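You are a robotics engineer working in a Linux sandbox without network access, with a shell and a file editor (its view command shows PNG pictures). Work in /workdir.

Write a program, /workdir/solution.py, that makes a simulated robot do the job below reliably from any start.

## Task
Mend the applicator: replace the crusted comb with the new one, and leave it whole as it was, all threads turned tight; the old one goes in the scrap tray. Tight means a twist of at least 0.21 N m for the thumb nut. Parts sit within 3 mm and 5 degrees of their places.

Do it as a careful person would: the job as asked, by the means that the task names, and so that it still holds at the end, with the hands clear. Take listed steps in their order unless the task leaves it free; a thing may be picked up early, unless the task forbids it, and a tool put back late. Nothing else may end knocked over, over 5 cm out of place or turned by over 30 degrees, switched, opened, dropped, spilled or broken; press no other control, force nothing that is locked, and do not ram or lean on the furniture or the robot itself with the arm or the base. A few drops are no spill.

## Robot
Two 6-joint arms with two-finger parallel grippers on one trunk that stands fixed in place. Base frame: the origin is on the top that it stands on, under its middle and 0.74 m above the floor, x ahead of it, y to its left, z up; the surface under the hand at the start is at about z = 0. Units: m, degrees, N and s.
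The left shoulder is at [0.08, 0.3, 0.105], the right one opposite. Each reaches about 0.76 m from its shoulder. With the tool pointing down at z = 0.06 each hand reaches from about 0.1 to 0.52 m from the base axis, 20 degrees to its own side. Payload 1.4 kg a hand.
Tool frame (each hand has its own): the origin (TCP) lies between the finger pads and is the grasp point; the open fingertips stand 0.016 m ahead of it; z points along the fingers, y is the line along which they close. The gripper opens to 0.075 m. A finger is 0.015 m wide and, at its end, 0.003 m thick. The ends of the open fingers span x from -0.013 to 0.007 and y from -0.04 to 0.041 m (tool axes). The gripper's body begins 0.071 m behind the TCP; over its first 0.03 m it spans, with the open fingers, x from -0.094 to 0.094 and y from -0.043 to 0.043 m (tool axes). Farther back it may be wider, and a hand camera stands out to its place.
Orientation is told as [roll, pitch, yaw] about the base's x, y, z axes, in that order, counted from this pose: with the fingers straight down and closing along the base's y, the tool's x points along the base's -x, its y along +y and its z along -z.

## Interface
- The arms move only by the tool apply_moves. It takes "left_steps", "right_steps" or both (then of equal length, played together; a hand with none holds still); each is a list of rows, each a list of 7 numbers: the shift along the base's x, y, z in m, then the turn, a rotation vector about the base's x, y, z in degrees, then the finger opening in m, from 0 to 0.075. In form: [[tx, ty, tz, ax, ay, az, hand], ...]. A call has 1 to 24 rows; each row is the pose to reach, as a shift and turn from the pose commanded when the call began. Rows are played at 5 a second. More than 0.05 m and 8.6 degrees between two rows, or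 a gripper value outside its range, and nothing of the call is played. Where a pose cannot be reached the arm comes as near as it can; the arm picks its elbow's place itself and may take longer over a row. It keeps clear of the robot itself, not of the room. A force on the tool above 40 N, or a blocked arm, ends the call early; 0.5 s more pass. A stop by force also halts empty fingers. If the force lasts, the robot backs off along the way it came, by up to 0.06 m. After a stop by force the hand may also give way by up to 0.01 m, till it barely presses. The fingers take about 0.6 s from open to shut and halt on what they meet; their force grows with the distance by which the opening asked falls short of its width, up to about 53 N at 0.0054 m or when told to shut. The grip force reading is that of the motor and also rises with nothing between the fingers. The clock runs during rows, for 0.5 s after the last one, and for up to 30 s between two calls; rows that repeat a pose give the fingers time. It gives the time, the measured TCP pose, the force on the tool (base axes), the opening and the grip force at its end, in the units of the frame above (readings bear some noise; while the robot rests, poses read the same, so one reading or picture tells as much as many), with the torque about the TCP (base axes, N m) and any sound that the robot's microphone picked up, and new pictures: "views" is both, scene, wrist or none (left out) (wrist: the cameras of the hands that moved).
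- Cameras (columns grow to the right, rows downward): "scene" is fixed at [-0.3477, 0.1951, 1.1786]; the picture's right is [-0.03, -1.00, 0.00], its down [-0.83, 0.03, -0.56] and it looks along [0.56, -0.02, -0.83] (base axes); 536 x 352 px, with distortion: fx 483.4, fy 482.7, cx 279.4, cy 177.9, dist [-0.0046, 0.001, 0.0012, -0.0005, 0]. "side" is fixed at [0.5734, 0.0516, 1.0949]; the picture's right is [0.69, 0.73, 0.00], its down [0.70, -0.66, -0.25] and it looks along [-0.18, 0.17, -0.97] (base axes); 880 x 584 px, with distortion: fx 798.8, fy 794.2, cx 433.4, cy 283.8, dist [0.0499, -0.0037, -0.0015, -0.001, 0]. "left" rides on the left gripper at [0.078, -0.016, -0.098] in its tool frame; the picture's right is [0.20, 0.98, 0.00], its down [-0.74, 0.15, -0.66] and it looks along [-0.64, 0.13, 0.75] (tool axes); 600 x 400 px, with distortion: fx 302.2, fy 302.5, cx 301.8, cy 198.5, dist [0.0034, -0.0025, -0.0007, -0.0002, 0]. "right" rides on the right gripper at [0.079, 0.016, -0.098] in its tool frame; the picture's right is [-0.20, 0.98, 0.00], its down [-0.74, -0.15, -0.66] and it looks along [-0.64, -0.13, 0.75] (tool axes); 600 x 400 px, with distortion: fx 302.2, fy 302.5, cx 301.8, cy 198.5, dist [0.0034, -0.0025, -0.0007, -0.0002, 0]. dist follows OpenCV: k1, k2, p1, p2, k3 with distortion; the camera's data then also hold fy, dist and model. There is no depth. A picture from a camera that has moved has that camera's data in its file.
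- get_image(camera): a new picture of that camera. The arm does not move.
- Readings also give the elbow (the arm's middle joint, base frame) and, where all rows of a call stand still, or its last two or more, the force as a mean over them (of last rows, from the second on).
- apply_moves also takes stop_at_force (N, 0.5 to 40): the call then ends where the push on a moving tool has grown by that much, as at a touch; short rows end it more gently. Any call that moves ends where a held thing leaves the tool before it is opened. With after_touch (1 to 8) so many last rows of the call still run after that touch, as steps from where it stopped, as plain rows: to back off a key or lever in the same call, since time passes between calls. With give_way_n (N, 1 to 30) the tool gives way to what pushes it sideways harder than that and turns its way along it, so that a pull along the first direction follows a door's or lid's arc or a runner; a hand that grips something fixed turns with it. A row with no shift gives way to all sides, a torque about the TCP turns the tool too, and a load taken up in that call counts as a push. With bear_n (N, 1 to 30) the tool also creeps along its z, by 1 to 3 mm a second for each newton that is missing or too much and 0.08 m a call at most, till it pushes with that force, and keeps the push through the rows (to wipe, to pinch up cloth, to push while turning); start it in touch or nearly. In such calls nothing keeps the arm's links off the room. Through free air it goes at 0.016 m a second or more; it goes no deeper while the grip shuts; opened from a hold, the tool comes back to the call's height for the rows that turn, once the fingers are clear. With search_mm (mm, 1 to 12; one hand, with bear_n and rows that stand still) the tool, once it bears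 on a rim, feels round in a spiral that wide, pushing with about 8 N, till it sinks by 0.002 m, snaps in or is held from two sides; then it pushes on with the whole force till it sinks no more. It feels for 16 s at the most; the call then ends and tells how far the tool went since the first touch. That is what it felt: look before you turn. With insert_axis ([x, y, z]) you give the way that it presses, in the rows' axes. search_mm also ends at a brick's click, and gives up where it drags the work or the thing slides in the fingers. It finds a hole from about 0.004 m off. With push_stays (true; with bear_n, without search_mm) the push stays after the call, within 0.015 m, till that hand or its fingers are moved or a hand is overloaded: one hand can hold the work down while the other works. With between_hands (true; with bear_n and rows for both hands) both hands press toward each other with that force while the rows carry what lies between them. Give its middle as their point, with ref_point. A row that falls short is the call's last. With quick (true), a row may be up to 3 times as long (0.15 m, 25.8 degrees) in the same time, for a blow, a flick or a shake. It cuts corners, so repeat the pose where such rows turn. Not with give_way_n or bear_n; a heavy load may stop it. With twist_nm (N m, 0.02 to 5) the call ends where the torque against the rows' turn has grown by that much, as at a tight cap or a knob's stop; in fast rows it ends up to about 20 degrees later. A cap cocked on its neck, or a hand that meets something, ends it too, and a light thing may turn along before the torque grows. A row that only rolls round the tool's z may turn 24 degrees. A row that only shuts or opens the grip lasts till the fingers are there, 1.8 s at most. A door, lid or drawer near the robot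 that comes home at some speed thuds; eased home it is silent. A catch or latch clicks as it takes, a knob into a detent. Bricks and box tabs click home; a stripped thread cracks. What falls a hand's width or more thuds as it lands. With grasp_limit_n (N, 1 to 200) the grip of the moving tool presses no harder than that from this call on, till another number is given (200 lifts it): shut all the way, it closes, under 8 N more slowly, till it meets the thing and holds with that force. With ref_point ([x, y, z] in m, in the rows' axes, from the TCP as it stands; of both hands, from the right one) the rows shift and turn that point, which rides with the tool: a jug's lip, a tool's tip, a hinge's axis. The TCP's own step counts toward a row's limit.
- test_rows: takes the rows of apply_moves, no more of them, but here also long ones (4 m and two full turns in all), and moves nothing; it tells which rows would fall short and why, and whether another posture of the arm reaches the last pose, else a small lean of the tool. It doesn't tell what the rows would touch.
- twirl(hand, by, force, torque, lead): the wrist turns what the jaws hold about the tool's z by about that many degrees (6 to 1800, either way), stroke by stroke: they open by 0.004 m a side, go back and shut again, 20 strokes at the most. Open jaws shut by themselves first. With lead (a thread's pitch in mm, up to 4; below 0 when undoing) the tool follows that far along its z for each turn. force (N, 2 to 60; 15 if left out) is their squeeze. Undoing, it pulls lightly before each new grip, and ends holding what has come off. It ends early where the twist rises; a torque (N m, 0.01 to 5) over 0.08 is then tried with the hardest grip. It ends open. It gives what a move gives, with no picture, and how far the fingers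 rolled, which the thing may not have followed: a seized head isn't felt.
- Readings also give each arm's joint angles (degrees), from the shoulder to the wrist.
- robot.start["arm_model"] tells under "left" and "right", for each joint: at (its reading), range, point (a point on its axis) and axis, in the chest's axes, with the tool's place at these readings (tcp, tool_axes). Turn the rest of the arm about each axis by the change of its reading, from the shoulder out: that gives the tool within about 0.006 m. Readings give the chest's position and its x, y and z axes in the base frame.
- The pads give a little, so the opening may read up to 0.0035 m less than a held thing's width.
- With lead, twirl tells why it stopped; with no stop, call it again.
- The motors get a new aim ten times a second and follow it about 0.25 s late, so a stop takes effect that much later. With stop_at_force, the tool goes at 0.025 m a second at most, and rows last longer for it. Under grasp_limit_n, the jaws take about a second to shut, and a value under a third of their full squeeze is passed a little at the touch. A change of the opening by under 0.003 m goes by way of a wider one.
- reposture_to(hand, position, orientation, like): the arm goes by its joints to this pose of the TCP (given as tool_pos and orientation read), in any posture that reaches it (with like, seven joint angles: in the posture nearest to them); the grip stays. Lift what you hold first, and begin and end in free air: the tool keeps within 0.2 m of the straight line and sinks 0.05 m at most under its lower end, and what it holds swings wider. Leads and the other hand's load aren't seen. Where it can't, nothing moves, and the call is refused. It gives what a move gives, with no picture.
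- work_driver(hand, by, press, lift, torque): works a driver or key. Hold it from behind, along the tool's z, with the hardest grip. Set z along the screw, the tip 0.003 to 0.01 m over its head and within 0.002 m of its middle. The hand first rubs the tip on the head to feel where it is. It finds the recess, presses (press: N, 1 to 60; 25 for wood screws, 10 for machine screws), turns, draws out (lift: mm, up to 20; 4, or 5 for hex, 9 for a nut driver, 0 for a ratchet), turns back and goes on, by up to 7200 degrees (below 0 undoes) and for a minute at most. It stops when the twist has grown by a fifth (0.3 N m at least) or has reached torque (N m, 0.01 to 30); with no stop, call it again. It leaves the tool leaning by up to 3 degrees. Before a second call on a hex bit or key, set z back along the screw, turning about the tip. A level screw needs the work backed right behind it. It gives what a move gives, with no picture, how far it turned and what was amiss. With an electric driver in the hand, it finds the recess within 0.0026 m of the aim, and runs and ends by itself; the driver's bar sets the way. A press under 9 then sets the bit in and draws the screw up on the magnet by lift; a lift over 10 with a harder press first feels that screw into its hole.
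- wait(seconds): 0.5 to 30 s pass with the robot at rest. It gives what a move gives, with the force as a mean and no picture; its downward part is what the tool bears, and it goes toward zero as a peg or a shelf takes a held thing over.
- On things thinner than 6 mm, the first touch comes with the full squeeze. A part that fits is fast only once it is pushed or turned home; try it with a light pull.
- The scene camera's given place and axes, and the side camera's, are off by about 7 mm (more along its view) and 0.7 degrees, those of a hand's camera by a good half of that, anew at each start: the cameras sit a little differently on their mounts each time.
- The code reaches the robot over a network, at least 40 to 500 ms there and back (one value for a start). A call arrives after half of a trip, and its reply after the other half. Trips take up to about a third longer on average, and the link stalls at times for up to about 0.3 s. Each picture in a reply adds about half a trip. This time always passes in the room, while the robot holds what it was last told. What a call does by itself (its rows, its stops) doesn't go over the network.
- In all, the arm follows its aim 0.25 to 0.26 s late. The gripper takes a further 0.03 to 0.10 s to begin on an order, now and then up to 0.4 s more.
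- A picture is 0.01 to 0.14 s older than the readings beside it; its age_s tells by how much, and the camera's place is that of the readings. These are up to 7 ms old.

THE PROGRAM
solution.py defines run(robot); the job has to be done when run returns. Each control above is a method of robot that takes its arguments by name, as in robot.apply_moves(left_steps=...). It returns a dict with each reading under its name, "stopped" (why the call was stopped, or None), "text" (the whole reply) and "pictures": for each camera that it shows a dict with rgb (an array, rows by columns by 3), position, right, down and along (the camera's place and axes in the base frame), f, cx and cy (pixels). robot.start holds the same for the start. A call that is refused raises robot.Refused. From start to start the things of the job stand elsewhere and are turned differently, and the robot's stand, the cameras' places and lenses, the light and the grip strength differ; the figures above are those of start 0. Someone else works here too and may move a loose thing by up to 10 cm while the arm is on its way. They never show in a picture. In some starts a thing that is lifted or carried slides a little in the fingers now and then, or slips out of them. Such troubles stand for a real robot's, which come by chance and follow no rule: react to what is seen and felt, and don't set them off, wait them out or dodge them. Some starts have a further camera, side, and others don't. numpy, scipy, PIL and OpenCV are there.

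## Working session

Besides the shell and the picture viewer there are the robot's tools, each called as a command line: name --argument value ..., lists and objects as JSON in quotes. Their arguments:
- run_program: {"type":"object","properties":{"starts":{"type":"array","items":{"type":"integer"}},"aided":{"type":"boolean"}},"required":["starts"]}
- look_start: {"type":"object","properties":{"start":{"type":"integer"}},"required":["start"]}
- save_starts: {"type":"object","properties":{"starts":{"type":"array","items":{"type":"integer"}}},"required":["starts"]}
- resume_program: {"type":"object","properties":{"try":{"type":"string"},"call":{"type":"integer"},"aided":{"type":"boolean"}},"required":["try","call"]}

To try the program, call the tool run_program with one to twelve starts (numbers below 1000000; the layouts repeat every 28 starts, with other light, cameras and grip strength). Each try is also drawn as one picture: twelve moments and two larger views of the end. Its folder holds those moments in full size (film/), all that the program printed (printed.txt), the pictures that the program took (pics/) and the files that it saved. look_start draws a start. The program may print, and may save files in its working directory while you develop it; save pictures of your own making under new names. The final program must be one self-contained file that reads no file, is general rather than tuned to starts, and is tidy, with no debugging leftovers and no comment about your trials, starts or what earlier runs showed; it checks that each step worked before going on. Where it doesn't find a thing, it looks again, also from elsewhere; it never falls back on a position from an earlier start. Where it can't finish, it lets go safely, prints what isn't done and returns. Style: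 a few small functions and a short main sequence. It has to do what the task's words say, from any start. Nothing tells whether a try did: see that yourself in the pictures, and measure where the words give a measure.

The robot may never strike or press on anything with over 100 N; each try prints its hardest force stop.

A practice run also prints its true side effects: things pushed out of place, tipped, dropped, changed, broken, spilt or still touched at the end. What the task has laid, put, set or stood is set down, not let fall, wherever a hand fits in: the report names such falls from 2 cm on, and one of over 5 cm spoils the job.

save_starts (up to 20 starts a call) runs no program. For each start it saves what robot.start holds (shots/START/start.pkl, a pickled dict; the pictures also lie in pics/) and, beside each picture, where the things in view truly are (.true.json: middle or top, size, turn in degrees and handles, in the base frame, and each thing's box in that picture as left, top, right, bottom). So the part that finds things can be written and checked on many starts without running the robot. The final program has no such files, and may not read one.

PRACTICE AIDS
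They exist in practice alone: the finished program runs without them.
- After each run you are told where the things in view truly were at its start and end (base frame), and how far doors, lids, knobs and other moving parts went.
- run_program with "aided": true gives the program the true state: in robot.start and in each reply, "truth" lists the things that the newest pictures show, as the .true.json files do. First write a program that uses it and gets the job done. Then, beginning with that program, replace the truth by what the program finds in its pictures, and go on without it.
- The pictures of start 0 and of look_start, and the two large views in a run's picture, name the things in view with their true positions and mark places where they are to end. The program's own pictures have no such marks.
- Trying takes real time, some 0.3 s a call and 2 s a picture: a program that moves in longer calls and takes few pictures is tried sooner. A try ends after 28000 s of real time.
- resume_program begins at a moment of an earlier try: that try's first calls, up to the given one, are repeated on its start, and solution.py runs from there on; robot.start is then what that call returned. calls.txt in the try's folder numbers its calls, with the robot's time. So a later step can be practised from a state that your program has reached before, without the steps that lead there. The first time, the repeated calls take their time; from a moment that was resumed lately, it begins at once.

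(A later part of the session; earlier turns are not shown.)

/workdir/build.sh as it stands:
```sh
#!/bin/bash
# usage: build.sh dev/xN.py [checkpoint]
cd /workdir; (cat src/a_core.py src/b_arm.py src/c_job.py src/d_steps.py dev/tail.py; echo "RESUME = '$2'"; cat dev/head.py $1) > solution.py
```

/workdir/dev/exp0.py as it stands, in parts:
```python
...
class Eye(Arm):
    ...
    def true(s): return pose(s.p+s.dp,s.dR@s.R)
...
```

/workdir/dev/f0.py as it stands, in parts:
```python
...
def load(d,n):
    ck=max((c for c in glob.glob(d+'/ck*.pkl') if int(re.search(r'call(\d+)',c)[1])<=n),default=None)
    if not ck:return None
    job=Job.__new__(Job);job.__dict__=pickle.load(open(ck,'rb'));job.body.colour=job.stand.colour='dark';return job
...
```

View /workdir/runs/042_start159/film.png

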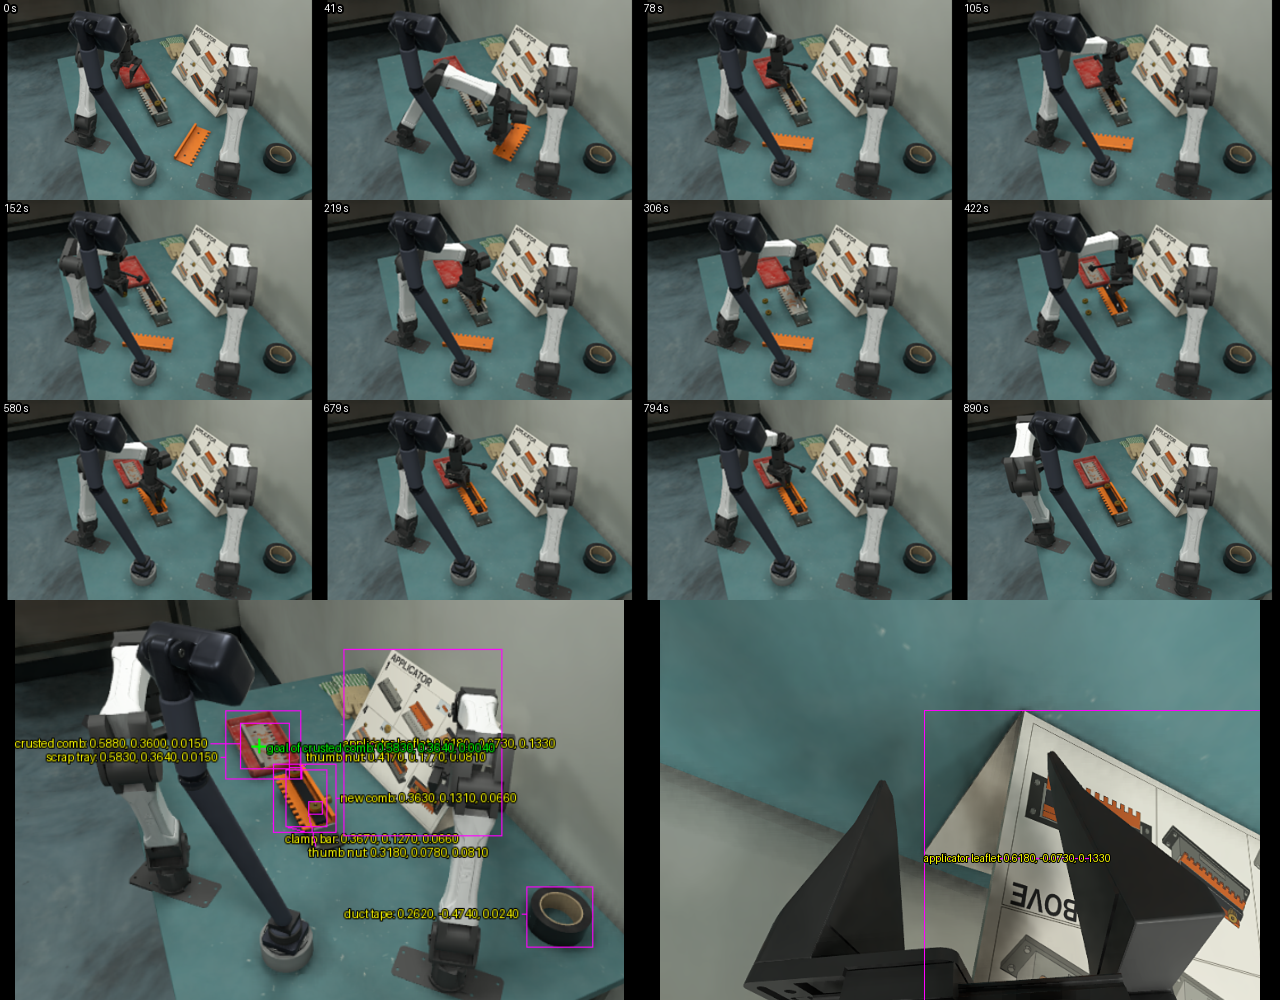

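```bash
cd /workdir && grep -n "STEP" runs/042_start157/printed.txt; awk '/=== STEP 5/,/=== STEP 6/' runs/042_start157/printed.txt | cut -c1-220 | tail -70; python - <<E
import json,glob
f=sorted(glob.glob('shots/0/pics/*scene*.true.json'))[0]
for t in json.load(open(f)) if isinstance(json.load(open(f)),list) else json.load(open(f)).get('things',[]): print(t)
E
```

```text
{'name': 'new comb', 'centre': [0.201, -0.023, 0.011], 'size': [0.21, 0.08, 0.022], 'yaw': -119.0, 'tilt': 0, 'foot_top_z': [0.0, 0.022], 'box': [312, 222, 389, 282]}
{'name': 'clamp bar', 'centre': [0.403, 0.163, 0.066], 'size': [0.21, 0.026, 0.012], 'yaw': -135.0, 'tilt': 0, 'foot_top_z': [0.06, 0.072], 'box': [253, 154, 313, 204]}
{'name': 'thumb nut', 'centre': [0.453, 0.212, 0.081], 'size': [0.03, 0.03, 0.018], 'yaw': -135.0, 'tilt': 0, 'foot_top_z': [0.072, 0.09], 'box': [258, 155, 268, 166]}
{'name': 'thumb nut', 'centre': [0.354, 0.113, 0.081], 'size': [0.03, 0.03, 0.018], 'yaw': -135.0, 'tilt': 0, 'foot_top_z': [0.072, 0.09], 'box': [295, 184, 306, 195]}
{'name': 'crusted comb', 'centre': [0.399, 0.167, 0.066], 'size': [0.21, 0.08, 0.022], 'yaw': -135.0, 'tilt': 0, 'foot_top_z': [0.055, 0.077], 'box': [244, 149, 318, 212]}
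{'name': 'comb scrap', 'top': [0.619, 0.4, 0.004], 'size': [0.264, 0.134], 'yaw': -135.0}
{'name': 'duct tape', 'centre': [0.297, -0.438, 0.024], 'size': [0.115, 0.115, 0.048], 'yaw': -135.0, 'tilt': 0, 'foot_top_z': [0.0, 0.048], 'box': [476, 196, 524, 232]}
{'name': 'applicator leaflet', 'centre': [0.527, -0.087, 0.133], 'size': [0.42, 0.193, 0.265], 'yaw': -144.0, 'tilt': 0, 'foot_top_z': [0.0, 0.265], 'box': [294, 43, 452, 218]}
{'name': 'scrap tray', 'centre': [0.619, 0.4, 0.015], 'size': [0.27, 0.14, 0.03], 'yaw': -135.0, 'tilt': 0, 'foot_top_z': [0.0, 0.03], 'box': [158, 97, 248, 170]}
```

```bash
cd /workdir && ls runs/042_start157 | head -30; cat l3.sh; cat dev/sum.py | head -40; f=$(ls runs/042_start157/log* | head -1); awk '/=== STEP 5/,/=== STEP 6/' $f | cut -c1-200 | tail -90
```

```text
calls.txt
ck01_call016.pkl
ck02_call066.pkl
ck03_call131.pkl
ck04_call153.pkl
ck05_call181.pkl
ck06_call231.pkl
ck07_call266.pkl
ck08_call395.pkl
film
film.png
fit000.jpg
fit002.jpg
fit007.jpg
fit010.jpg
fit013.jpg
fit018.jpg
fit020.jpg
fit022.jpg
fit059.jpg
fit062.jpg
fit066.jpg
fit069.jpg
fit072.jpg
fit076.jpg
fit113.jpg
fit116.jpg
fit122.jpg
fit126.jpg
fit131.jpg
#!/bin/bash
# l3.sh run from to width
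awk -v a=$2 -v b=$3 '$1+0>=a && $1+0<=b' /workdir/runs/$1/log.txt | sed 's/np.float..//g; s/array//g; s/  */ /g; s/^ //; s/\[ /[/g; s/ \]/]/g; s/,//g; s/<f / /; s/<f</</' | cut -d' ' -f1,3- | grep -v "fingers 1\|^[0-9]* >\|settle\|FAILED take_off\|FAILED put_on\|FAILED scrap\|FAILED find_again\| TEST \|SHARE\|fit applicator\|travel<recog\|travel<survey\|free_hand [0-9]" | grep "^[0-9]" | cut -c1-${4:-140}
import sys,re,glob,collections,numpy as np
for f in sorted(glob.glob(f'runs/{sys.argv[1]}_start*/log.txt'),key=lambda s:int(re.search(r'start(\d+)',s)[1])):
    L=open(f).read().split('\n');out=[];last=None;sh=collections.defaultdict(list);pk=0
    for l in L:
        if '=== STEP' in l: out.append('|%s'%l.split()[-1])
        m=re.match(r' *(\d+) +\d+ !! FAILED (\w+) (.*)',l)
        if m and (m[1],m[3])!=last: last=(m[1],m[3]);out.append(f'{m[1]}:{m[2][:8]}:'+re.sub(r'the | is not|stopped in row.*?: |; the comm.*','',m[3])[:26])
        m=re.search(r'TWIST (.*)',l)
        if m: out.append('tw'+m[1])
        if 'slide<lower_on_studs' in l and 'settle' not in l: out.append('p')
        m=re.search(r"SHARE(?:_OF)? \('(.*?)', .*?([\d.]+)\)*$",l)
        if m: sh[m[1][-4:]].append(float(m[2]))
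    print(f.split('/')[1],' '.join(out)[:int(sys.argv[2]) if sys.argv[2:] else 400].replace('p p','pp'),'\n    shares',' '.join('%s %.2f/%.2f'%(k,min(v),np.median(v)) for k,v in sh.items()))
181   353 === STEP 5
181   353 > put_on new comb
181   353 > plan new comb
184   353 > reach_for new comb
185   360 l travel<reach_for<f 21 at [164.3 -48.7  73. ] err [-1.1  0.2 -1.   0.2  0.6  0.3] F [-0.5, 2.9, -1.1] Mz -0.01 w 23.8 0.1 j [ 71.9  90.3 -50.5]   
186   360    fit new comb 1 n 226 merit 129 share 0.81 change [-0.2 -1.2 -7.9  0.8 -1.  -0.2] local [ 130.4  -46.3    0.1   -0.1   -0.  -128. ] off [-0.  -0.   0.2 -1.5 -0.6 -0.4] 0.7s
186   360    SHARE_OF ('orange', 36, np.float64(0.89))
186   360    SHARE ('new comb', np.float64(0.81))
187   363 l slide<settle<lines_up 2 at [165.7 -50.2  50.1] err [ 0.  -1.9  4.  -0.4 -0.1  0.1] F [-1.5, 1.3, 0.7] Mz -0.04 w 23.8 0.2 j [ 67.8  89.6 -51. ]   
188   364 l slide<settle<lines_up 1 at [166.1 -48.   46. ] err [ 0.4  0.3  0.  -0.1 -0.2  0.1] F [-0.7, -1.4, 0.9] Mz 0.0 w 23.8 0.0 j [ 67.1  89.8 -51. ]   
189   364    fit new comb 1 n 233 merit 133 share 0.82 change [-0.2  0.5  0.3 -0.1 -0.1 -0.2] local [ 130.6  -46.7    0.    -0.2   -0.  -127.8] off [-0.  -0.   0.3 -1.5 -0.6 -0.4] 0.7s
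189   364    SHARE_OF ('orange', 36, np.float64(0.78))
189   364    SHARE ('new comb', np.float64(0.82))
190   366 l slide<settle<lines_up 2 at [166.  -48.6  24.1] err [ 0.1  0.1  0.1 -0.2 -0.2 -0.1] F [-1.3, 2.7, 1.2] Mz 0.0 w 23.8 0.0 j [ 62.3  89.7 -51. ]   
191   366    fit new comb 1 n 220 merit 124 share 0.81 change [-0.6 -0.4 -0.4  0.  -0.1  0.1] local [ 130.   -46.9    0.1   -0.2   -0.1 -127.9] off [-0.  -0.   0.2 -1.5 -0.6 -0.4] 0.7s
191   366    SHARE_OF ('orange', 36, np.float64(0.69))
191   366    SHARE ('new comb', np.float64(0.81))
192   368 l slide<settle<reach_for 1 at [164.6 -48.9  23.2] err [-0.5 -0.  -0.8  0.  -0.3 -0.1] F [1.1, -2.4, 0.8] Mz -0.02 w 23.8 0.0 j [ 62.3  89.8 -50.9]   
192   368 > take new comb
193   369 l grip<take<f 1 at [165.4 -48.5  23.1] err [ 0.2  0.4 -0.9  0.  -0.1 -0. ] F [-0.4, -0.6, 0.7] Mz 0.01 w 9.8 59.4 j [ 62.4  89.6 -51. ]   
194   371 l slide<take<f 6 at [166.7 -47.6  58.4] err [ 1.3  0.8 -9.6  0.6  0.2  0. ] F [0.5, -3.1, -2.5] Mz 0.07 w 9.8 59.6 j [ 70.6  89.6 -51.2]   
195   371    fit new comb 1 n 190 merit 109 share 0.80 change [-0.1  0.2  0.3  0.1  0.   0.2] local [-20.6 -28.7  23.4   0.1  -0.    0.1] off [-0.  -0.   0.2 -1.5 -0.6 -0.4] 0.4s
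195   371 > lower_on_studs
196   376 l travel<lower_on_studs<f 18 at [360.4 158.7 116.3] err [ 0.2 -0.3 -5.   0.2 -0.1  0.2] F [1.7, -1.3, -0.3] Mz 0.09 w 9.8 58.9 j [  77.7   90.1 -102.6]   
197   376    fit new comb 1 n 191 merit 107 share 0.79 change [-0.  -0.   0.2  0.2  0.  -0. ] local [-20.6 -28.7  23.5   0.3  -0.    0.1] off [-0.  -0.   0.2 -1.5 -0.6 -0.4] 0.4s
197   376    fit applicator 2 n 149 merit 32 share 0.52 change [ 5.  -2.3  1.7  0.4  0.2 -0.5] local [ 362.3  127.8   -0.     0.    -0.3 -134.9] off [-0.   0.   0.2 -1.5 -0.6 -0.4] 0.6s
198   379 l slide<settle<lower_on_studs 4 at [396.2 124.8 113.7] err [-0.7  2.2 -5.   0.1  0.1 -0.1] F [-3.1, 1.3, -3.4] Mz -0.03 w 9.8 58.8 j [  80.7   90.1 -101.5]   
199   380 l slide<settle<lower_on_studs 1 at [397.9 124.  115.7] err [ 1.   1.4 -3.   0.1  0.1 -0.1] F [-1.2, 1.1, -1.4] Mz -0.03 w 9.8 59.5 j [  81.4   90.1 -101.6]   
200   381 l slide<settle<lower_on_studs 1 at [397.3 122.3 117.9] err [ 0.4 -0.3 -0.8  0.1  0.1 -0.1] F [-0.6, 0.9, -1.3] Mz -0.03 w 9.8 59.0 j [  81.9   90.1 -101.3]   
201   381    fit new comb 1 n 191 merit 106 share 0.78 change [ 0.  -0.   0.   0.2  0.   0. ] local [-20.5 -28.7  23.6   0.5  -0.    0.1] off [-0.   0.   0.2 -1.5 -0.6 -0.4] 0.3s
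201   381    fit applicator 2 n 31 merit 1 share 0.36 change [-1.   1.  -0.6 -0.1 -0.2 -0. ] local [ 362.3  127.6   -0.     0.    -0.3 -135. ] off [-0.   0.1  0.2 -1.5 -0.6 -0.5] 0.1s
202   383 l slide<lower_on_studs<f 1 at [397.7 122.6 117.1] err [ 0.9 -0.   1.3  0.1  0.1 -0. ] F [2.2, -1.1, 0.2] Mz 0.03 w 9.8 58.8 j [  81.7   90.1 -101.3]   
203   385 l slide<lower_on_studs<f 9 at [398.  121.7 103.9] err [ 1.1 -0.8  5.1  0.1 -0.1  0.1] F [3.5, -2.4, 4.7] Mz 0.01 w 9.8 59.0 j [  78.3   90.2 -101. ]   
204   389 l lower_on_studs<f<put_on 17 at [395.8 124.8 103.2] err [-1.1  2.2  4.4  0.7  0.1 -0.2] F [-2.0, 2.1, 0.7] Mz 0.03 w 9.8 59.2 j [  78.5   90.5 -101.4]   
205   389    fit new comb 1 n 191 merit 105 share 0.78 change [ 0.  -0.  -0.1  0.   0.   0. ] local [-20.5 -28.8  23.5   0.5   0.    0.1] off [-0.   0.   0.2 -1.5 -0.6 -0.4] 0.4s
205   389    fit applicator 2 n 38 merit 13 share 0.67 change [ 0.1  1.6 -0.1 -0.2 -0.  -0.1] local [ 362.3  127.7   -0.     0.    -0.3 -134.9] off [-0.   0.1  0.2 -1.5 -0.6 -0.4] 0.1s
206   392 l slide<lower_on_studs<f 7 at [394.  124.5 102.8] err [-3.   2.2 29.  -0.  -1.3 -0.3] F [2.9, -0.8, 15.6] Mz -0.13 w 9.8 58.2 j [  75.9   90.6 -101.2]   
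207   392    fit new comb 1 n 190 merit 104 share 0.78 change [-0.  -0.2 -0.8  0.3 -0.3  0.1] local [-20.5 -29.   22.7   0.8  -0.3   0.3] off [-0.   0.1  0.2 -1.5 -0.6 -0.4] 0.4s
207   392    fit applicator 2 n 33 merit 13 share 0.69 change [-0.3  0.4 -0.3 -0.  -0.  -0. ] local [ 362.3  127.7   -0.     0.    -0.3 -134.9] off [-0.   0.1  0.2 -1.5 -0.6 -0.4] 0.1s
208   395 l slide<lower_on_studs<f 9 at [400.6 120.  115.8] err [ 3.8 -2.5  0.6  0.6 -0.4  0.2] F [2.5, -1.6, -0.5] Mz -0.09 w 9.8 58.7 j [  80.8   90.8 -100.3]   
209   398 l slide<lower_on_studs<f 9 at [399.1 120.7 103. ] err [ 2.2 -1.7  4.8  0.6 -0.   0.2] F [3.9, -1.4, 3.0] Mz -0.04 w 9.8 59.3 j [  78.2   90.7 -100.3]   
210   402 l lower_on_studs<f<put_on 17 at [398.2 121.4 102.9] err [ 1.3 -1.   4.7  0.5 -0.2  0.1] F [-3.6, 3.9, -1.0] Mz -0.01 w 9.8 58.9 j [  77.8   90.6 -100.5]   
211   402    fit new comb 1 n 191 merit 111 share 0.81 change [-0.  -0.   0.2  0.1  0.  -0. ] local [-20.5 -29.   22.9   0.9  -0.3   0.3] off [-0.   0.1  0.2 -1.5 -0.6 -0.4] 0.3s
211   402    fit applicator 2 n 28 merit 10 share 0.68 change [-0.3  0.1 -0.1  0.  -0.   0. ] local [ 362.3  127.7   -0.     0.    -0.3 -134.9] off [-0.   0.1  0.2 -1.5 -0.6 -0.4] 0.1s
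212   404 l slide<lower_on_studs<f 7 at [398.  121.6 102.8] err [ 1.  -0.6 29.2 -0.4 -1.6  0.2] F [1.9, -1.0, 14.5] Mz -0.03 w 9.8 59.0 j [  75.1   90.6 -100.4]   
213   404    fit new comb 1 n 190 merit 109 share 0.80 change [-0.1 -0.1 -0.3  0.3 -0.2  0.1] local [-20.6 -29.1  22.6   1.2  -0.5   0.3] off [-0.   0.1  0.2 -1.5 -0.6 -0.4] 0.4s
213   404    fit applicator 2 n 45 merit 9 share 0.51 change [ 0.3 -0.2 -0.4 -0.   0.  -0.1] local [ 362.3  127.7   -0.     0.    -0.3 -134.9] off [-0.   0.1  0.2 -1.5 -0.6 -0.4] 0.1s
214   408 l slide<lower_on_studs<f 9 at [399.2 121.7 115.1] err [ 2.4 -0.9 -0.3  0.4 -0.3  0.2] F [0.4, -0.6, -1.2] Mz 0.0 w 9.8 58.9 j [  80.    90.7 -100.3]   
215   410 l slide<lower_on_studs<f 9 at [399.  121.4 102.9] err [ 2.2 -1.1  4.5  0.3 -0.2  0.3] F [4.2, -3.1, 5.1] Mz 0.03 w 9.8 59.1 j [  77.2   90.6 -100.2]   
216   414 l lower_on_studs<f<put_on 17 at [397.8 122.1 102.8] err [ 1.  -0.4  4.3  0.2 -0.5 -0.2] F [-2.0, 0.7, -0.1] Mz -0.06 w 9.8 59.1 j [  76.5   90.7 -100.7]   
217   414    fit new comb 1 n 191 merit 112 share 0.81 change [ 0.   0.   0.2  0.   0.  -0. ] local [-20.6 -29.1  22.8   1.2  -0.5   0.3] off [-0.   0.1  0.2 -1.5 -0.6 -0.4] 0.4s
217   414    fit applicator 2 n 28 merit 11 share 0.69 change [ 0.2  0.   0.2  0.   0.  -0. ] local [ 362.3  127.7   -0.     0.    -0.3 -134.9] off [-0.   0.1  0.2 -1.5 -0.6 -0.4] 0.1s
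218   417 l slide<lower_on_studs<f 7 at [397.5 122.  102.8] err [ 0.6 -0.4 29.  -0.7 -1.8 -0. ] F [2.1, -2.4, 15.5] Mz -0.06 w 9.8 59.6 j [  74.1   90.7 -100.5]   
219   417    fit new comb 1 n 191 merit 112 share 0.81 change [-0.1 -0.1 -0.1  0.1 -0.2  0.1] local [-20.7 -29.1  22.7   1.4  -0.7   0.4] off [-0.   0.1  0.2 -1.5 -0.6 -0.4] 0.4s
219   417    fit applicator 2 n 45 merit 7 share 0.46 change [ 0.2 -0.1  0.1  0.   0.  -0. ] local [ 362.3  127.7   -0.     0.    -0.3 -134.9] off [-0.   0.1  0.2 -1.5 -0.6 -0.4] 0.1s
220   420 l slide<lower_on_studs<f 9 at [397.1 121.2 115.8] err [ 1.5 -0.2  0.1  0.2 -0.2  0.4] F [-2.8, 1.4, -3.1] Mz 0.02 w 9.8 58.9 j [ 79.5  90.8 -99.8]   
221   423 l slide<lower_on_studs<f 9 at [397.1 120.4 103.3] err [ 1.5 -0.9  4.6  0.2 -0.2  0.5] F [1.5, -0.7, 2.9] Mz 0.0 w 9.8 59.0 j [ 76.7  90.8 -99.6]   
222   427 l lower_on_studs<f<put_on 17 at [394.8 120.   97.3] err [-0.8 -1.3 -1.4  0.2  0.7  0.2] F [-3.2, 2.9, -4.0] Mz -0.1 w 9.8 58.5 j [ 76.4  90.3 -99.9]   
223   427    fit new comb 1 n 185 merit 107 share 0.81 change [ 0.   0.1  0.2  0.1 -0.  -0.1] local [-20.7 -29.1  22.9   1.5  -0.7   0.2] off [-0.   0.1  0.2 -1.5 -0.6 -0.4] 0.3s
223   427    fit applicator 2 n 77 merit 10 share 0.44 change [-0.4  0.  -0.1  0.   0.1 -0. ] local [ 362.3  127.7   -0.     0.    -0.3 -134.9] off [-0.   0.1  0.2 -1.5 -0.6 -0.4] 0.1s
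224   430 l slide<lower_on_studs<f 7 at [394.5 119.4  75.8] err [-1.  -1.8  1.9  0.1  0.8  0.3] F [-0.2, 1.3, 2.0] Mz -0.12 w 9.8 59.0 j [ 71.5  90.3 -99.7]   
225   430    fit new comb 1 n 177 merit 99 share 0.78 change [-0.1  0.   0.1 -0.  -0.   0.1] local [-20.8 -29.1  23.    1.5  -0.8   0.3] off [-0.   0.1  0.2 -1.5 -0.6 -0.4] 0.3s
225   430    fit applicator 2 n 100 merit 13 share 0.46 change [-1.   0.5 -0.5  0.3  0.3  0.1] local [ 362.3  127.6   -0.    -0.    -0.3 -134.9] off [-0.   0.1  0.3 -1.6 -0.6 -0.5] 0.1s
226   432 l grip<release<put_on 1 at [395.4 121.8  75.3] err [-0.6 -1.1  1.9  0.2  0.7  0.3] F [0.6, -0.4, -0.4] Mz -0.03 w 24.7 0.0 j [ 71.4  90.4 -99.8]   
227   433 l release<put_on<f 5 at [396.6 120.8 127.2] err [ 1.5 -1.4  1.8 -0.3 -0.3  0.5] F [-4.4, 3.2, -2.9] Mz 0.01 w 24.7 0.1 j [ 82.8  90.3 -99.3]   
227   433 > put_on new comb
229   437 l travel<inspect<put_on 12 at [363.8 124.8 136.7] err [ 1.6 -2.9  1.8  0.3 -0.2  0.1] F [-4.0, 2.0, -1.6] Mz -0.07 w 74.9 0.1 j [ 86.7  89.9 -13.3]   
230   437    fit fingers 1 n 174 merit 98 share 0.86 change [ 0.  0. -0. -0.  0.  0.] local [-2.7 -0.9  6.9 -0.2  0.2 -0.1] off [-0.   0.1  0.3 -1.6 -0.6 -0.5] 0.0s
230   437    fit applicator 3 n 539 merit 205 share 0.65 change [ 1.5  3.2  3.9 -1.  -0.  -0.2] local [ 362.1  127.6   -0.    -0.    -0.3 -134.9] off [-0.   0.1  0.4 -1.7 -0.7 -0.1] 0.3s
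231   437    fit fingers 1 n 174 merit 98 share 0.86 change [ 0.  0. -0. -0.  0.  0.] local [-2.7 -0.9  6.9 -0.2  0.2 -0.1] off [-0.   0.1  0.4 -1.7 -0.7 -0.2] 0.0s
231   437    fit applicator 3 n 540 merit 207 share 0.65 change [-0.1  0.1  0.1 -0.  -0.  -0. ] local [ 362.1  127.6   -0.    -0.    -0.3 -134.9] off [-0.   0.1  0.4 -1.8 -0.7 -0.2] 0.1s
231   437    SHARE ('new comb', np.float64(0.7))
231   437 === STEP 6
```

```bash
cd /workdir && for d in runs/0{39,40,42}_start*; do echo -n "$(basename $d):$(ls $d/pics 2>/dev/null| grep -c side) "; done; echo; for d in shots/*; do echo -n "$(basename $d):$(ls $d/pics | grep -c 'side.png') "; done; echo; cat dev/x9.py; cat dev/x7.py; df -h /workdir | tail -1; du -sh runs
```

```text
039_start133:4 039_start134:4 039_start135:4 039_start136:4 039_start137:4 039_start138:4 039_start139:4 039_start140:4 039_start141:4 039_start142:4 040_start143:6 040_start144:4 040_start145:4 040_start146:4 040_start147:4 040_start148:4 040_start149:4 040_start152:6 040_start153:4 040_start154:4 042_start155:4 042_start156:4 042_start157:4 042_start158:4 042_start159:4 042_start160:4 042_start161:4 042_start162:4 042_start163:4 042_start164:4 
0:1 1:1 10:1 11:1 12:1 13:1 14:1 15:1 16:1 17:1 18:1 19:1 2:1 20:1 21:1 22:1 23:1 24:1 25:1 26:1 27:1 28:1 29:1 3:1 30:1 31:1 32:1 33:1 34:1 35:1 36:1 37:1 38:1 39:1 4:1 5:1 6:1 7:1 8:1 9:1 
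def steps(job):
    return [(job.take_off, t) for t in (*job.nuts, job.bar)] + [(job.scrap, job.old)] + [(job.put_on, t) for t in (job.new, job.bar, *job.nuts[::-1])]
def main(job, first):
    if not first: job.survey(); job.see_to(job.lay_ready, job.new)
    for k, step in enumerate(steps(job), 1):
        if k >= first: checkpoint(job, k); log('=== STEP', k); job.see_to(*step)
    job.travel(job.busy, job.busy.parked)
_begin = begin
def begin(robot):
    robot.start['pictures'].pop('side', None); return _begin(robot)
def steps(job):
    return [(job.take_off, t) for t in (*job.nuts, job.bar)] + [(job.scrap, job.old)] + [(job.put_on, t) for t in (job.new, job.bar, *job.nuts[::-1])]
def main(job, first):
    if not first: job.survey(); job.see_to(job.lay_ready, job.new)
    for k, step in enumerate(steps(job), 1):
        if k >= first: checkpoint(job, k); log('=== STEP', k); job.see_to(*step)
    job.travel(job.busy, job.busy.parked)
DROPPED = set(); STEP = [0, 0]; LUCK = np.random.default_rng(); _ck = checkpoint
def checkpoint(job, k): STEP[0] = k; STEP[1:] = [CALLS[0]]; _ck(job, k)
@wrap(Arm, 'play')
def _(old, s, aims, *a, **k):
    if s.held and len(aims) >= 7 and norm(gap(aims[0], aims[-1])[:2]) > 30 and STEP[0] not in DROPPED:
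        DROPPED.add(STEP[0])
        if LUCK.random() < .35:
            n = LUCK.integers(1, len(aims) - 1); log('INJECTED DROP', s.held.name, n, len(aims))
            old(s, [*aims[:n + 2], aims[n + 1], aims[n + 1]], [0] * n + [s.width + 12] * 3 + [0]); raise Failed('dropped')
    return old(s, aims, *a, **k)
@wrap(Bench, 'recognise')
def _(old, s, *a):
    if s.mishaps > 6 or CALLS[0] - STEP[1] > 380: raise RuntimeError('enough')
    return old(s, *a)
/dev/vda        252G   23G   59G  28% /
14G	runs
```

```bash
cd /workdir && cp -r src src_v6 && ./build.sh dev/x9.py
```

```text
(no output)
```

run_program --starts '[165,166,167,168,169,170,171,172,173,174]'

```text
start 165: the program ran to its end; ended at 817 s after 528 calls; force stops 0; side effects: none; picture: runs/043_start165/film.png
truly, at the start (base frame, m): new comb middle [0.325, -0.228, 0.011], turned -68.0 degrees; clamp bar middle [0.27, 0.15, 0.066], turned -90.0 degrees; thumb nut middle [0.27, 0.22, 0.081], turned -90.0 degrees; thumb nut middle [0.27, 0.08, 0.081], turned -90.0 degrees; crusted comb middle [0.264, 0.15, 0.066], turned -90.0 degrees; applicator leaflet middle [0.555, 0.119, 0.133], turned -102.0 degrees; duct tape middle [0.62, -0.35, 0.024], turned -90.0 degrees; scrap tray middle [0.255, 0.47, 0.015], turned -90.0 degrees; work gloves middle [0.609, 0.598, 0.013], turned -98.0 degrees
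truly, at the end (base frame, m): new comb middle [0.265, 0.151, 0.066], turned -90.0 degrees; clamp bar middle [0.27, 0.149, 0.066], turned -90.0 degrees; thumb nut middle [0.27, 0.22, 0.081], turned -20.0 degrees; thumb nut middle [0.27, 0.08, 0.081], turned -28.0 degrees; crusted comb middle [0.258, 0.468, 0.015], turned 90.0 degrees; scrap tray middle [0.255, 0.47, 0.015], turned -90.0 degrees; duct tape middle [0.62, -0.35, 0.024], turned -90.0 degrees; applicator leaflet middle [0.555, 0.119, 0.133], turned -102.0 degrees

start 166: the program ran to its end; ended at 1073 s after 532 calls; force stops 0; side effects: none; picture: runs/043_start166/film.png
truly, at the start (base frame, m): new comb middle [0.338, -0.26, 0.011], turned 86.0 degrees; clamp bar middle [0.27, 0.15, 0.066], turned -90.0 degrees; thumb nut middle [0.27, 0.22, 0.081], turned -90.0 degrees; thumb nut middle [0.27, 0.08, 0.081], turned -90.0 degrees; crusted comb middle [0.264, 0.15, 0.066], turned -90.0 degrees; comb scrap top [0.255, 0.47, 0.004], turned -90.0 degrees; applicator leaflet middle [0.549, 0.167, 0.133], turned -85.0 degrees; duct tape middle [0.62, -0.35, 0.024], turned -90.0 degrees; scrap tray middle [0.255, 0.47, 0.015], turned -90.0 degrees; work gloves middle [0.609, 0.598, 0.013], turned -98.0 degrees
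truly, at the end (base frame, m): new comb middle [0.265, 0.151, 0.066], turned -90.0 degrees; clamp bar middle [0.271, 0.149, 0.066], turned -90.0 degrees; thumb nut middle [0.27, 0.22, 0.081], turned -80.0 degrees; thumb nut middle [0.27, 0.08, 0.081], turned -2.0 degrees; crusted comb middle [0.26, 0.473, 0.015], turned 91.0 degrees; comb scrap top [0.255, 0.47, 0.004], turned -90.0 degrees; scrap tray middle [0.255, 0.47, 0.015], turned -90.0 degrees; applicator leaflet middle [0.549, 0.167, 0.133], turned -85.0 degrees; duct tape middle [0.62, -0.35, 0.024], turned -90.0 degrees

start 167: the program ran to its end; ended at 875 s after 477 calls; force stops 0; side effects: none; picture: runs/043_start167/film.png
truly, at the start (base frame, m): new comb middle [0.189, -0.076, 0.011], turned 144.0 degrees; clamp bar middle [0.297, 0.127, 0.066], turned -135.0 degrees; thumb nut middle [0.346, 0.177, 0.081], turned -135.0 degrees; thumb nut middle [0.247, 0.078, 0.081], turned -135.0 degrees; crusted comb middle [0.293, 0.132, 0.066], turned -135.0 degrees; comb scrap top [0.513, 0.364, 0.004], turned -135.0 degrees; scrap tray middle [0.513, 0.364, 0.015], turned -135.0 degrees; duct tape middle [0.191, -0.474, 0.024], turned -135.0 degrees; applicator leaflet middle [0.515, -0.12, 0.133], turned -135.0 degrees
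truly, at the end (base frame, m): new comb middle [0.292, 0.131, 0.066], turned -134.0 degrees; clamp bar middle [0.298, 0.127, 0.066], turned -135.0 degrees; thumb nut middle [0.346, 0.177, 0.081], turned 179.0 degrees; thumb nut middle [0.247, 0.078, 0.081], turned -33.0 degrees; crusted comb middle [0.517, 0.364, 0.015], turned 44.0 degrees; comb scrap top [0.513, 0.364, 0.004], turned -135.0 degrees; duct tape middle [0.191, -0.474, 0.024], turned -135.0 degrees; applicator leaflet middle [0.515, -0.12, 0.133], turned -135.0 degrees; scrap tray middle [0.513, 0.364, 0.015], turned -135.0 degrees

start 168: the program ran to its end; ended at 1002 s after 571 calls; force stops 0; side effects: none; picture: runs/043_start168/film.png
truly, at the start (base frame, m): new comb middle [0.201, -0.023, 0.011], turned -119.0 degrees; clamp bar middle [0.403, 0.163, 0.066], turned -135.0 degrees; thumb nut middle [0.453, 0.212, 0.081], turned -135.0 degrees; thumb nut middle [0.354, 0.113, 0.081], turned -135.0 degrees; crusted comb middle [0.399, 0.167, 0.066], turned -135.0 degrees; comb scrap top [0.619, 0.4, 0.004], turned -135.0 degrees; duct tape middle [0.297, -0.438, 0.024], turned -135.0 degrees; applicator leaflet middle [0.527, -0.087, 0.133], turned -144.0 degrees; scrap tray middle [0.619, 0.4, 0.015], turned -135.0 degrees
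truly, at the end (base frame, m): new comb middle [0.399, 0.168, 0.066], turned -135.0 degrees; clamp bar middle [0.402, 0.162, 0.066], turned -135.0 degrees; thumb nut middle [0.453, 0.212, 0.081], turned -110.0 degrees; thumb nut middle [0.354, 0.113, 0.081], turned -141.0 degrees; crusted comb middle [0.605, 0.394, 0.015], turned 45.0 degrees; comb scrap top [0.619, 0.4, 0.004], turned -135.0 degrees; duct tape middle [0.297, -0.438, 0.024], turned -135.0 degrees; applicator leaflet middle [0.527, -0.087, 0.133], turned -144.0 degrees; scrap tray middle [0.619, 0.4, 0.015], turned -135.0 degrees

start 169: the program ran to its end; ended at 790 s after 477 calls; force stops 0; side effects: none; picture: runs/043_start169/film.png
truly, at the start (base frame, m): new comb middle [0.215, 0.008, 0.011], turned 156.0 degrees; clamp bar middle [0.403, 0.163, 0.066], turned -135.0 degrees; thumb nut middle [0.453, 0.212, 0.081], turned -135.0 degrees; thumb nut middle [0.354, 0.113, 0.081], turned -135.0 degrees; crusted comb middle [0.399, 0.167, 0.066], turned -135.0 degrees; comb scrap top [0.619, 0.4, 0.004], turned -135.0 degrees; duct tape middle [0.297, -0.438, 0.024], turned -135.0 degrees; scrap tray middle [0.619, 0.4, 0.015], turned -135.0 degrees; applicator leaflet middle [0.656, -0.034, 0.133], turned -137.0 degrees
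truly, at the end (base frame, m): new comb middle [0.399, 0.166, 0.066], turned -135.0 degrees; clamp bar middle [0.404, 0.163, 0.066], turned -135.0 degrees; thumb nut middle [0.453, 0.212, 0.081], turned -55.0 degrees; thumb nut middle [0.354, 0.113, 0.081], turned -127.0 degrees; crusted comb middle [0.611, 0.398, 0.015], turned 45.0 degrees; comb scrap top [0.619, 0.4, 0.004], turned -135.0 degrees; duct tape middle [0.297, -0.438, 0.024], turned -135.0 degrees; applicator leaflet middle [0.656, -0.034, 0.133], turned -137.0 degrees; scrap tray middle [0.619, 0.4, 0.015], turned -135.0 degrees

start 170: the program ran to its end; ended at 846 s after 490 calls; force stops 0; side effects: none; picture: runs/043_start170/film.png
truly, at the start (base frame, m): new comb middle [0.321, -0.213, 0.011], turned 116.0 degrees; clamp bar middle [0.32, 0.2, 0.066], turned -90.0 degrees; thumb nut middle [0.32, 0.27, 0.081], turned -90.0 degrees; thumb nut middle [0.32, 0.13, 0.081], turned -90.0 degrees; crusted comb middle [0.314, 0.2, 0.066], turned -90.0 degrees; comb scrap top [0.305, 0.52, 0.004], turned -90.0 degrees; applicator leaflet middle [0.625, 0.254, 0.133], turned -90.0 degrees; scrap tray middle [0.305, 0.52, 0.015], turned -90.0 degrees; duct tape middle [0.67, -0.3, 0.024], turned -90.0 degrees
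truly, at the end (base frame, m): new comb middle [0.315, 0.2, 0.066], turned -90.0 degrees; clamp bar middle [0.32, 0.2, 0.066], turned -90.0 degrees; thumb nut middle [0.32, 0.27, 0.081], turned -59.0 degrees; thumb nut middle [0.32, 0.13, 0.081], turned -46.0 degrees; crusted comb middle [0.316, 0.521, 0.015], turned -89.0 degrees; comb scrap top [0.305, 0.52, 0.004], turned -90.0 degrees; scrap tray middle [0.305, 0.52, 0.015], turned -90.0 degrees; duct tape middle [0.67, -0.3, 0.024], turned -90.0 degrees; applicator leaflet middle [0.625, 0.254, 0.133], turned -90.0 degrees

start 171: the program ran to its end; ended at 731 s after 497 calls; force stops 0; side effects: none; picture: runs/043_start171/film.png
truly, at the start (base frame, m): new comb middle [0.188, -0.15, 0.011], turned -37.0 degrees; clamp bar middle [0.297, 0.057, 0.066], turned -135.0 degrees; thumb nut middle [0.346, 0.106, 0.081], turned -135.0 degrees; thumb nut middle [0.247, 0.007, 0.081], turned -135.0 degrees; crusted comb middle [0.293, 0.061, 0.066], turned -135.0 degrees; comb scrap top [0.513, 0.293, 0.004], turned -135.0 degrees; scrap tray middle [0.513, 0.293, 0.015], turned -135.0 degrees; applicator leaflet middle [0.539, -0.172, 0.133], turned -132.0 degrees; duct tape middle [0.191, -0.544, 0.024], turned -135.0 degrees
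truly, at the end (base frame, m): new comb middle [0.293, 0.061, 0.066], turned -134.0 degrees; clamp bar middle [0.296, 0.056, 0.066], turned -135.0 degrees; thumb nut middle [0.346, 0.106, 0.081], turned -162.0 degrees; thumb nut middle [0.247, 0.007, 0.081], turned 83.0 degrees; crusted comb middle [0.52, 0.29, 0.015], turned 45.0 degrees; applicator leaflet middle [0.539, -0.172, 0.133], turned -132.0 degrees; duct tape middle [0.191, -0.544, 0.024], turned -135.0 degrees; scrap tray middle [0.513, 0.293, 0.015], turned -135.0 degrees

start 172: the program ran to its end; ended at 767 s after 479 calls; force stops 0; side effects: none; picture: runs/043_start172/film.png
truly, at the start (base frame, m): new comb middle [0.226, 0.17, 0.011], turned -97.0 degrees; clamp bar middle [0.368, 0.127, 0.066], turned -135.0 degrees; thumb nut middle [0.417, 0.177, 0.081], turned -135.0 degrees; thumb nut middle [0.318, 0.078, 0.081], turned -135.0 degrees; crusted comb middle [0.363, 0.132, 0.066], turned -135.0 degrees; comb scrap top [0.583, 0.364, 0.004], turned -135.0 degrees; scrap tray middle [0.583, 0.364, 0.015], turned -135.0 degrees; applicator leaflet middle [0.484, -0.084, 0.133], turned -144.0 degrees; duct tape middle [0.262, -0.474, 0.024], turned -135.0 degrees
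truly, at the end (base frame, m): new comb middle [0.363, 0.13, 0.066], turned -135.0 degrees; clamp bar middle [0.367, 0.126, 0.066], turned -135.0 degrees; thumb nut middle [0.417, 0.177, 0.081], turned 62.0 degrees; thumb nut middle [0.318, 0.078, 0.081], turned -83.0 degrees; crusted comb middle [0.582, 0.358, 0.015], turned 45.0 degrees; comb scrap top [0.583, 0.364, 0.004], turned -135.0 degrees; applicator leaflet middle [0.484, -0.084, 0.133], turned -144.0 degrees; duct tape middle [0.262, -0.474, 0.024], turned -135.0 degrees; scrap tray middle [0.583, 0.364, 0.015], turned -135.0 degrees

start 173: the program ran to its end; ended at 792 s after 517 calls; force stops 0; side effects: none; picture: runs/043_start173/film.png
truly, at the start (base frame, m): new comb middle [0.24, -0.178, 0.011], turned -149.0 degrees; clamp bar middle [0.32, 0.2, 0.066], turned -90.0 degrees; thumb nut middle [0.32, 0.27, 0.081], turned -90.0 degrees; thumb nut middle [0.32, 0.13, 0.081], turned -90.0 degrees; crusted comb middle [0.314, 0.2, 0.066], turned -90.0 degrees; comb scrap top [0.305, 0.52, 0.004], turned -90.0 degrees; applicator leaflet middle [0.594, 0.14, 0.133], turned -98.0 degrees; scrap tray middle [0.305, 0.52, 0.015], turned -90.0 degrees; duct tape middle [0.67, -0.3, 0.024], turned -90.0 degrees
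truly, at the end (base frame, m): new comb middle [0.315, 0.2, 0.066], turned -90.0 degrees; clamp bar middle [0.32, 0.2, 0.066], turned -90.0 degrees; thumb nut middle [0.32, 0.27, 0.081], turned -103.0 degrees; thumb nut middle [0.32, 0.13, 0.081], turned -19.0 degrees; crusted comb middle [0.312, 0.52, 0.015], turned 90.0 degrees; comb scrap top [0.305, 0.52, 0.004], turned -90.0 degrees; scrap tray middle [0.305, 0.52, 0.015], turned -90.0 degrees

start 174: the program ran to its end; ended at 767 s after 510 calls; force stops 0; side effects: none; picture: runs/043_start174/film.png
truly, at the start (base frame, m): new comb middle [0.186, -0.055, 0.011], turned 131.0 degrees; clamp bar middle [0.32, 0.2, 0.066], turned -90.0 degrees; thumb nut middle [0.32, 0.27, 0.081], turned -90.0 degrees; thumb nut middle [0.32, 0.13, 0.081], turned -90.0 degrees; crusted comb middle [0.314, 0.2, 0.066], turned -90.0 degrees; comb scrap top [0.305, 0.52, 0.004], turned -90.0 degrees; applicator leaflet middle [0.602, 0.14, 0.133], turned -108.0 degrees; scrap tray middle [0.305, 0.52, 0.015], turned -90.0 degrees; duct tape middle [0.67, -0.3, 0.024], turned -90.0 degrees
truly, at the end (base frame, m): new comb middle [0.314, 0.201, 0.066], turned -90.0 degrees; clamp bar middle [0.321, 0.2, 0.066], turned -90.0 degrees; thumb nut middle [0.32, 0.27, 0.081], turned 15.0 degrees; thumb nut middle [0.32, 0.13, 0.081], turned 28.0 degrees; crusted comb middle [0.308, 0.521, 0.015], turned 90.0 degrees; comb scrap top [0.305, 0.52, 0.004], turned -90.0 degrees; scrap tray middle [0.305, 0.52, 0.015], turned -90.0 degrees; duct tape middle [0.67, -0.3, 0.024], turned -90.0 degrees
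```

```bash
cd /workdir; python dev/sum.py 043 600 | grep -v shares; awk 'length>120' src/*.py | wc -l;  awk 'length>130' src/*.py | wc -l; wc -c src/*.py
```

```text
043_start165 |1 |2 |3 |4 |5 204:reach_fo:new comb where it was pp p |6 pp p |7 pp p tw0.43 |8 pp p tw0.49 
043_start166 |1 |2 |3 |4 |5 pp p |6 pp p |7 pp p tw0.45 |8 pp pp pp pp pp pp pp pp pp pp tw0.43 
043_start167 |1 |2 |3 |4 |5 pp p |6 pp p |7 pp p tw0.46 |8 pp p tw0.55 
043_start168 |1 66:set_down:first nut where it was |2 |3 |4 |5 pp pp pp |6 pp p |7 pp p tw0.48 |8 pp p 528:screw_do:arm fell short tw0.53 
043_start169 |1 |2 |3 |4 |5 pp p |6 pp p |7 pp p tw0.53 |8 pp p tw0.61 
043_start170 |1 |2 |3 |4 |5 pp p |6 pp p |7 pp p tw0.47 |8 pp p tw0.44 
043_start171 |1 |2 |3 |4 |5 pp p |6 pp p |7 pp p tw0.49 |8 pp p tw0.53 
043_start172 |1 |2 |3 |4 |5 pp p |6 pp p |7 pp p tw0.45 |8 pp pp p tw0.46 
043_start173 |1 |2 |3 |4 |5 pp p |6 pp p |7 pp p tw0.47 |8 374:reach_fo:first nut where it was pp p tw0.48 
043_start174 |1 |2 |3 |4 |5 184:lower_on:held thing left tool pp p |6 pp p |7 pp p tw0.5 |8 pp pp pp pp p tw0.56 
31
5
21503 src/a_core.py
10140 src/b_arm.py
18629 src/c_job.py
19665 src/d_steps.py
  686 src/e_main.py
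70623 total
```

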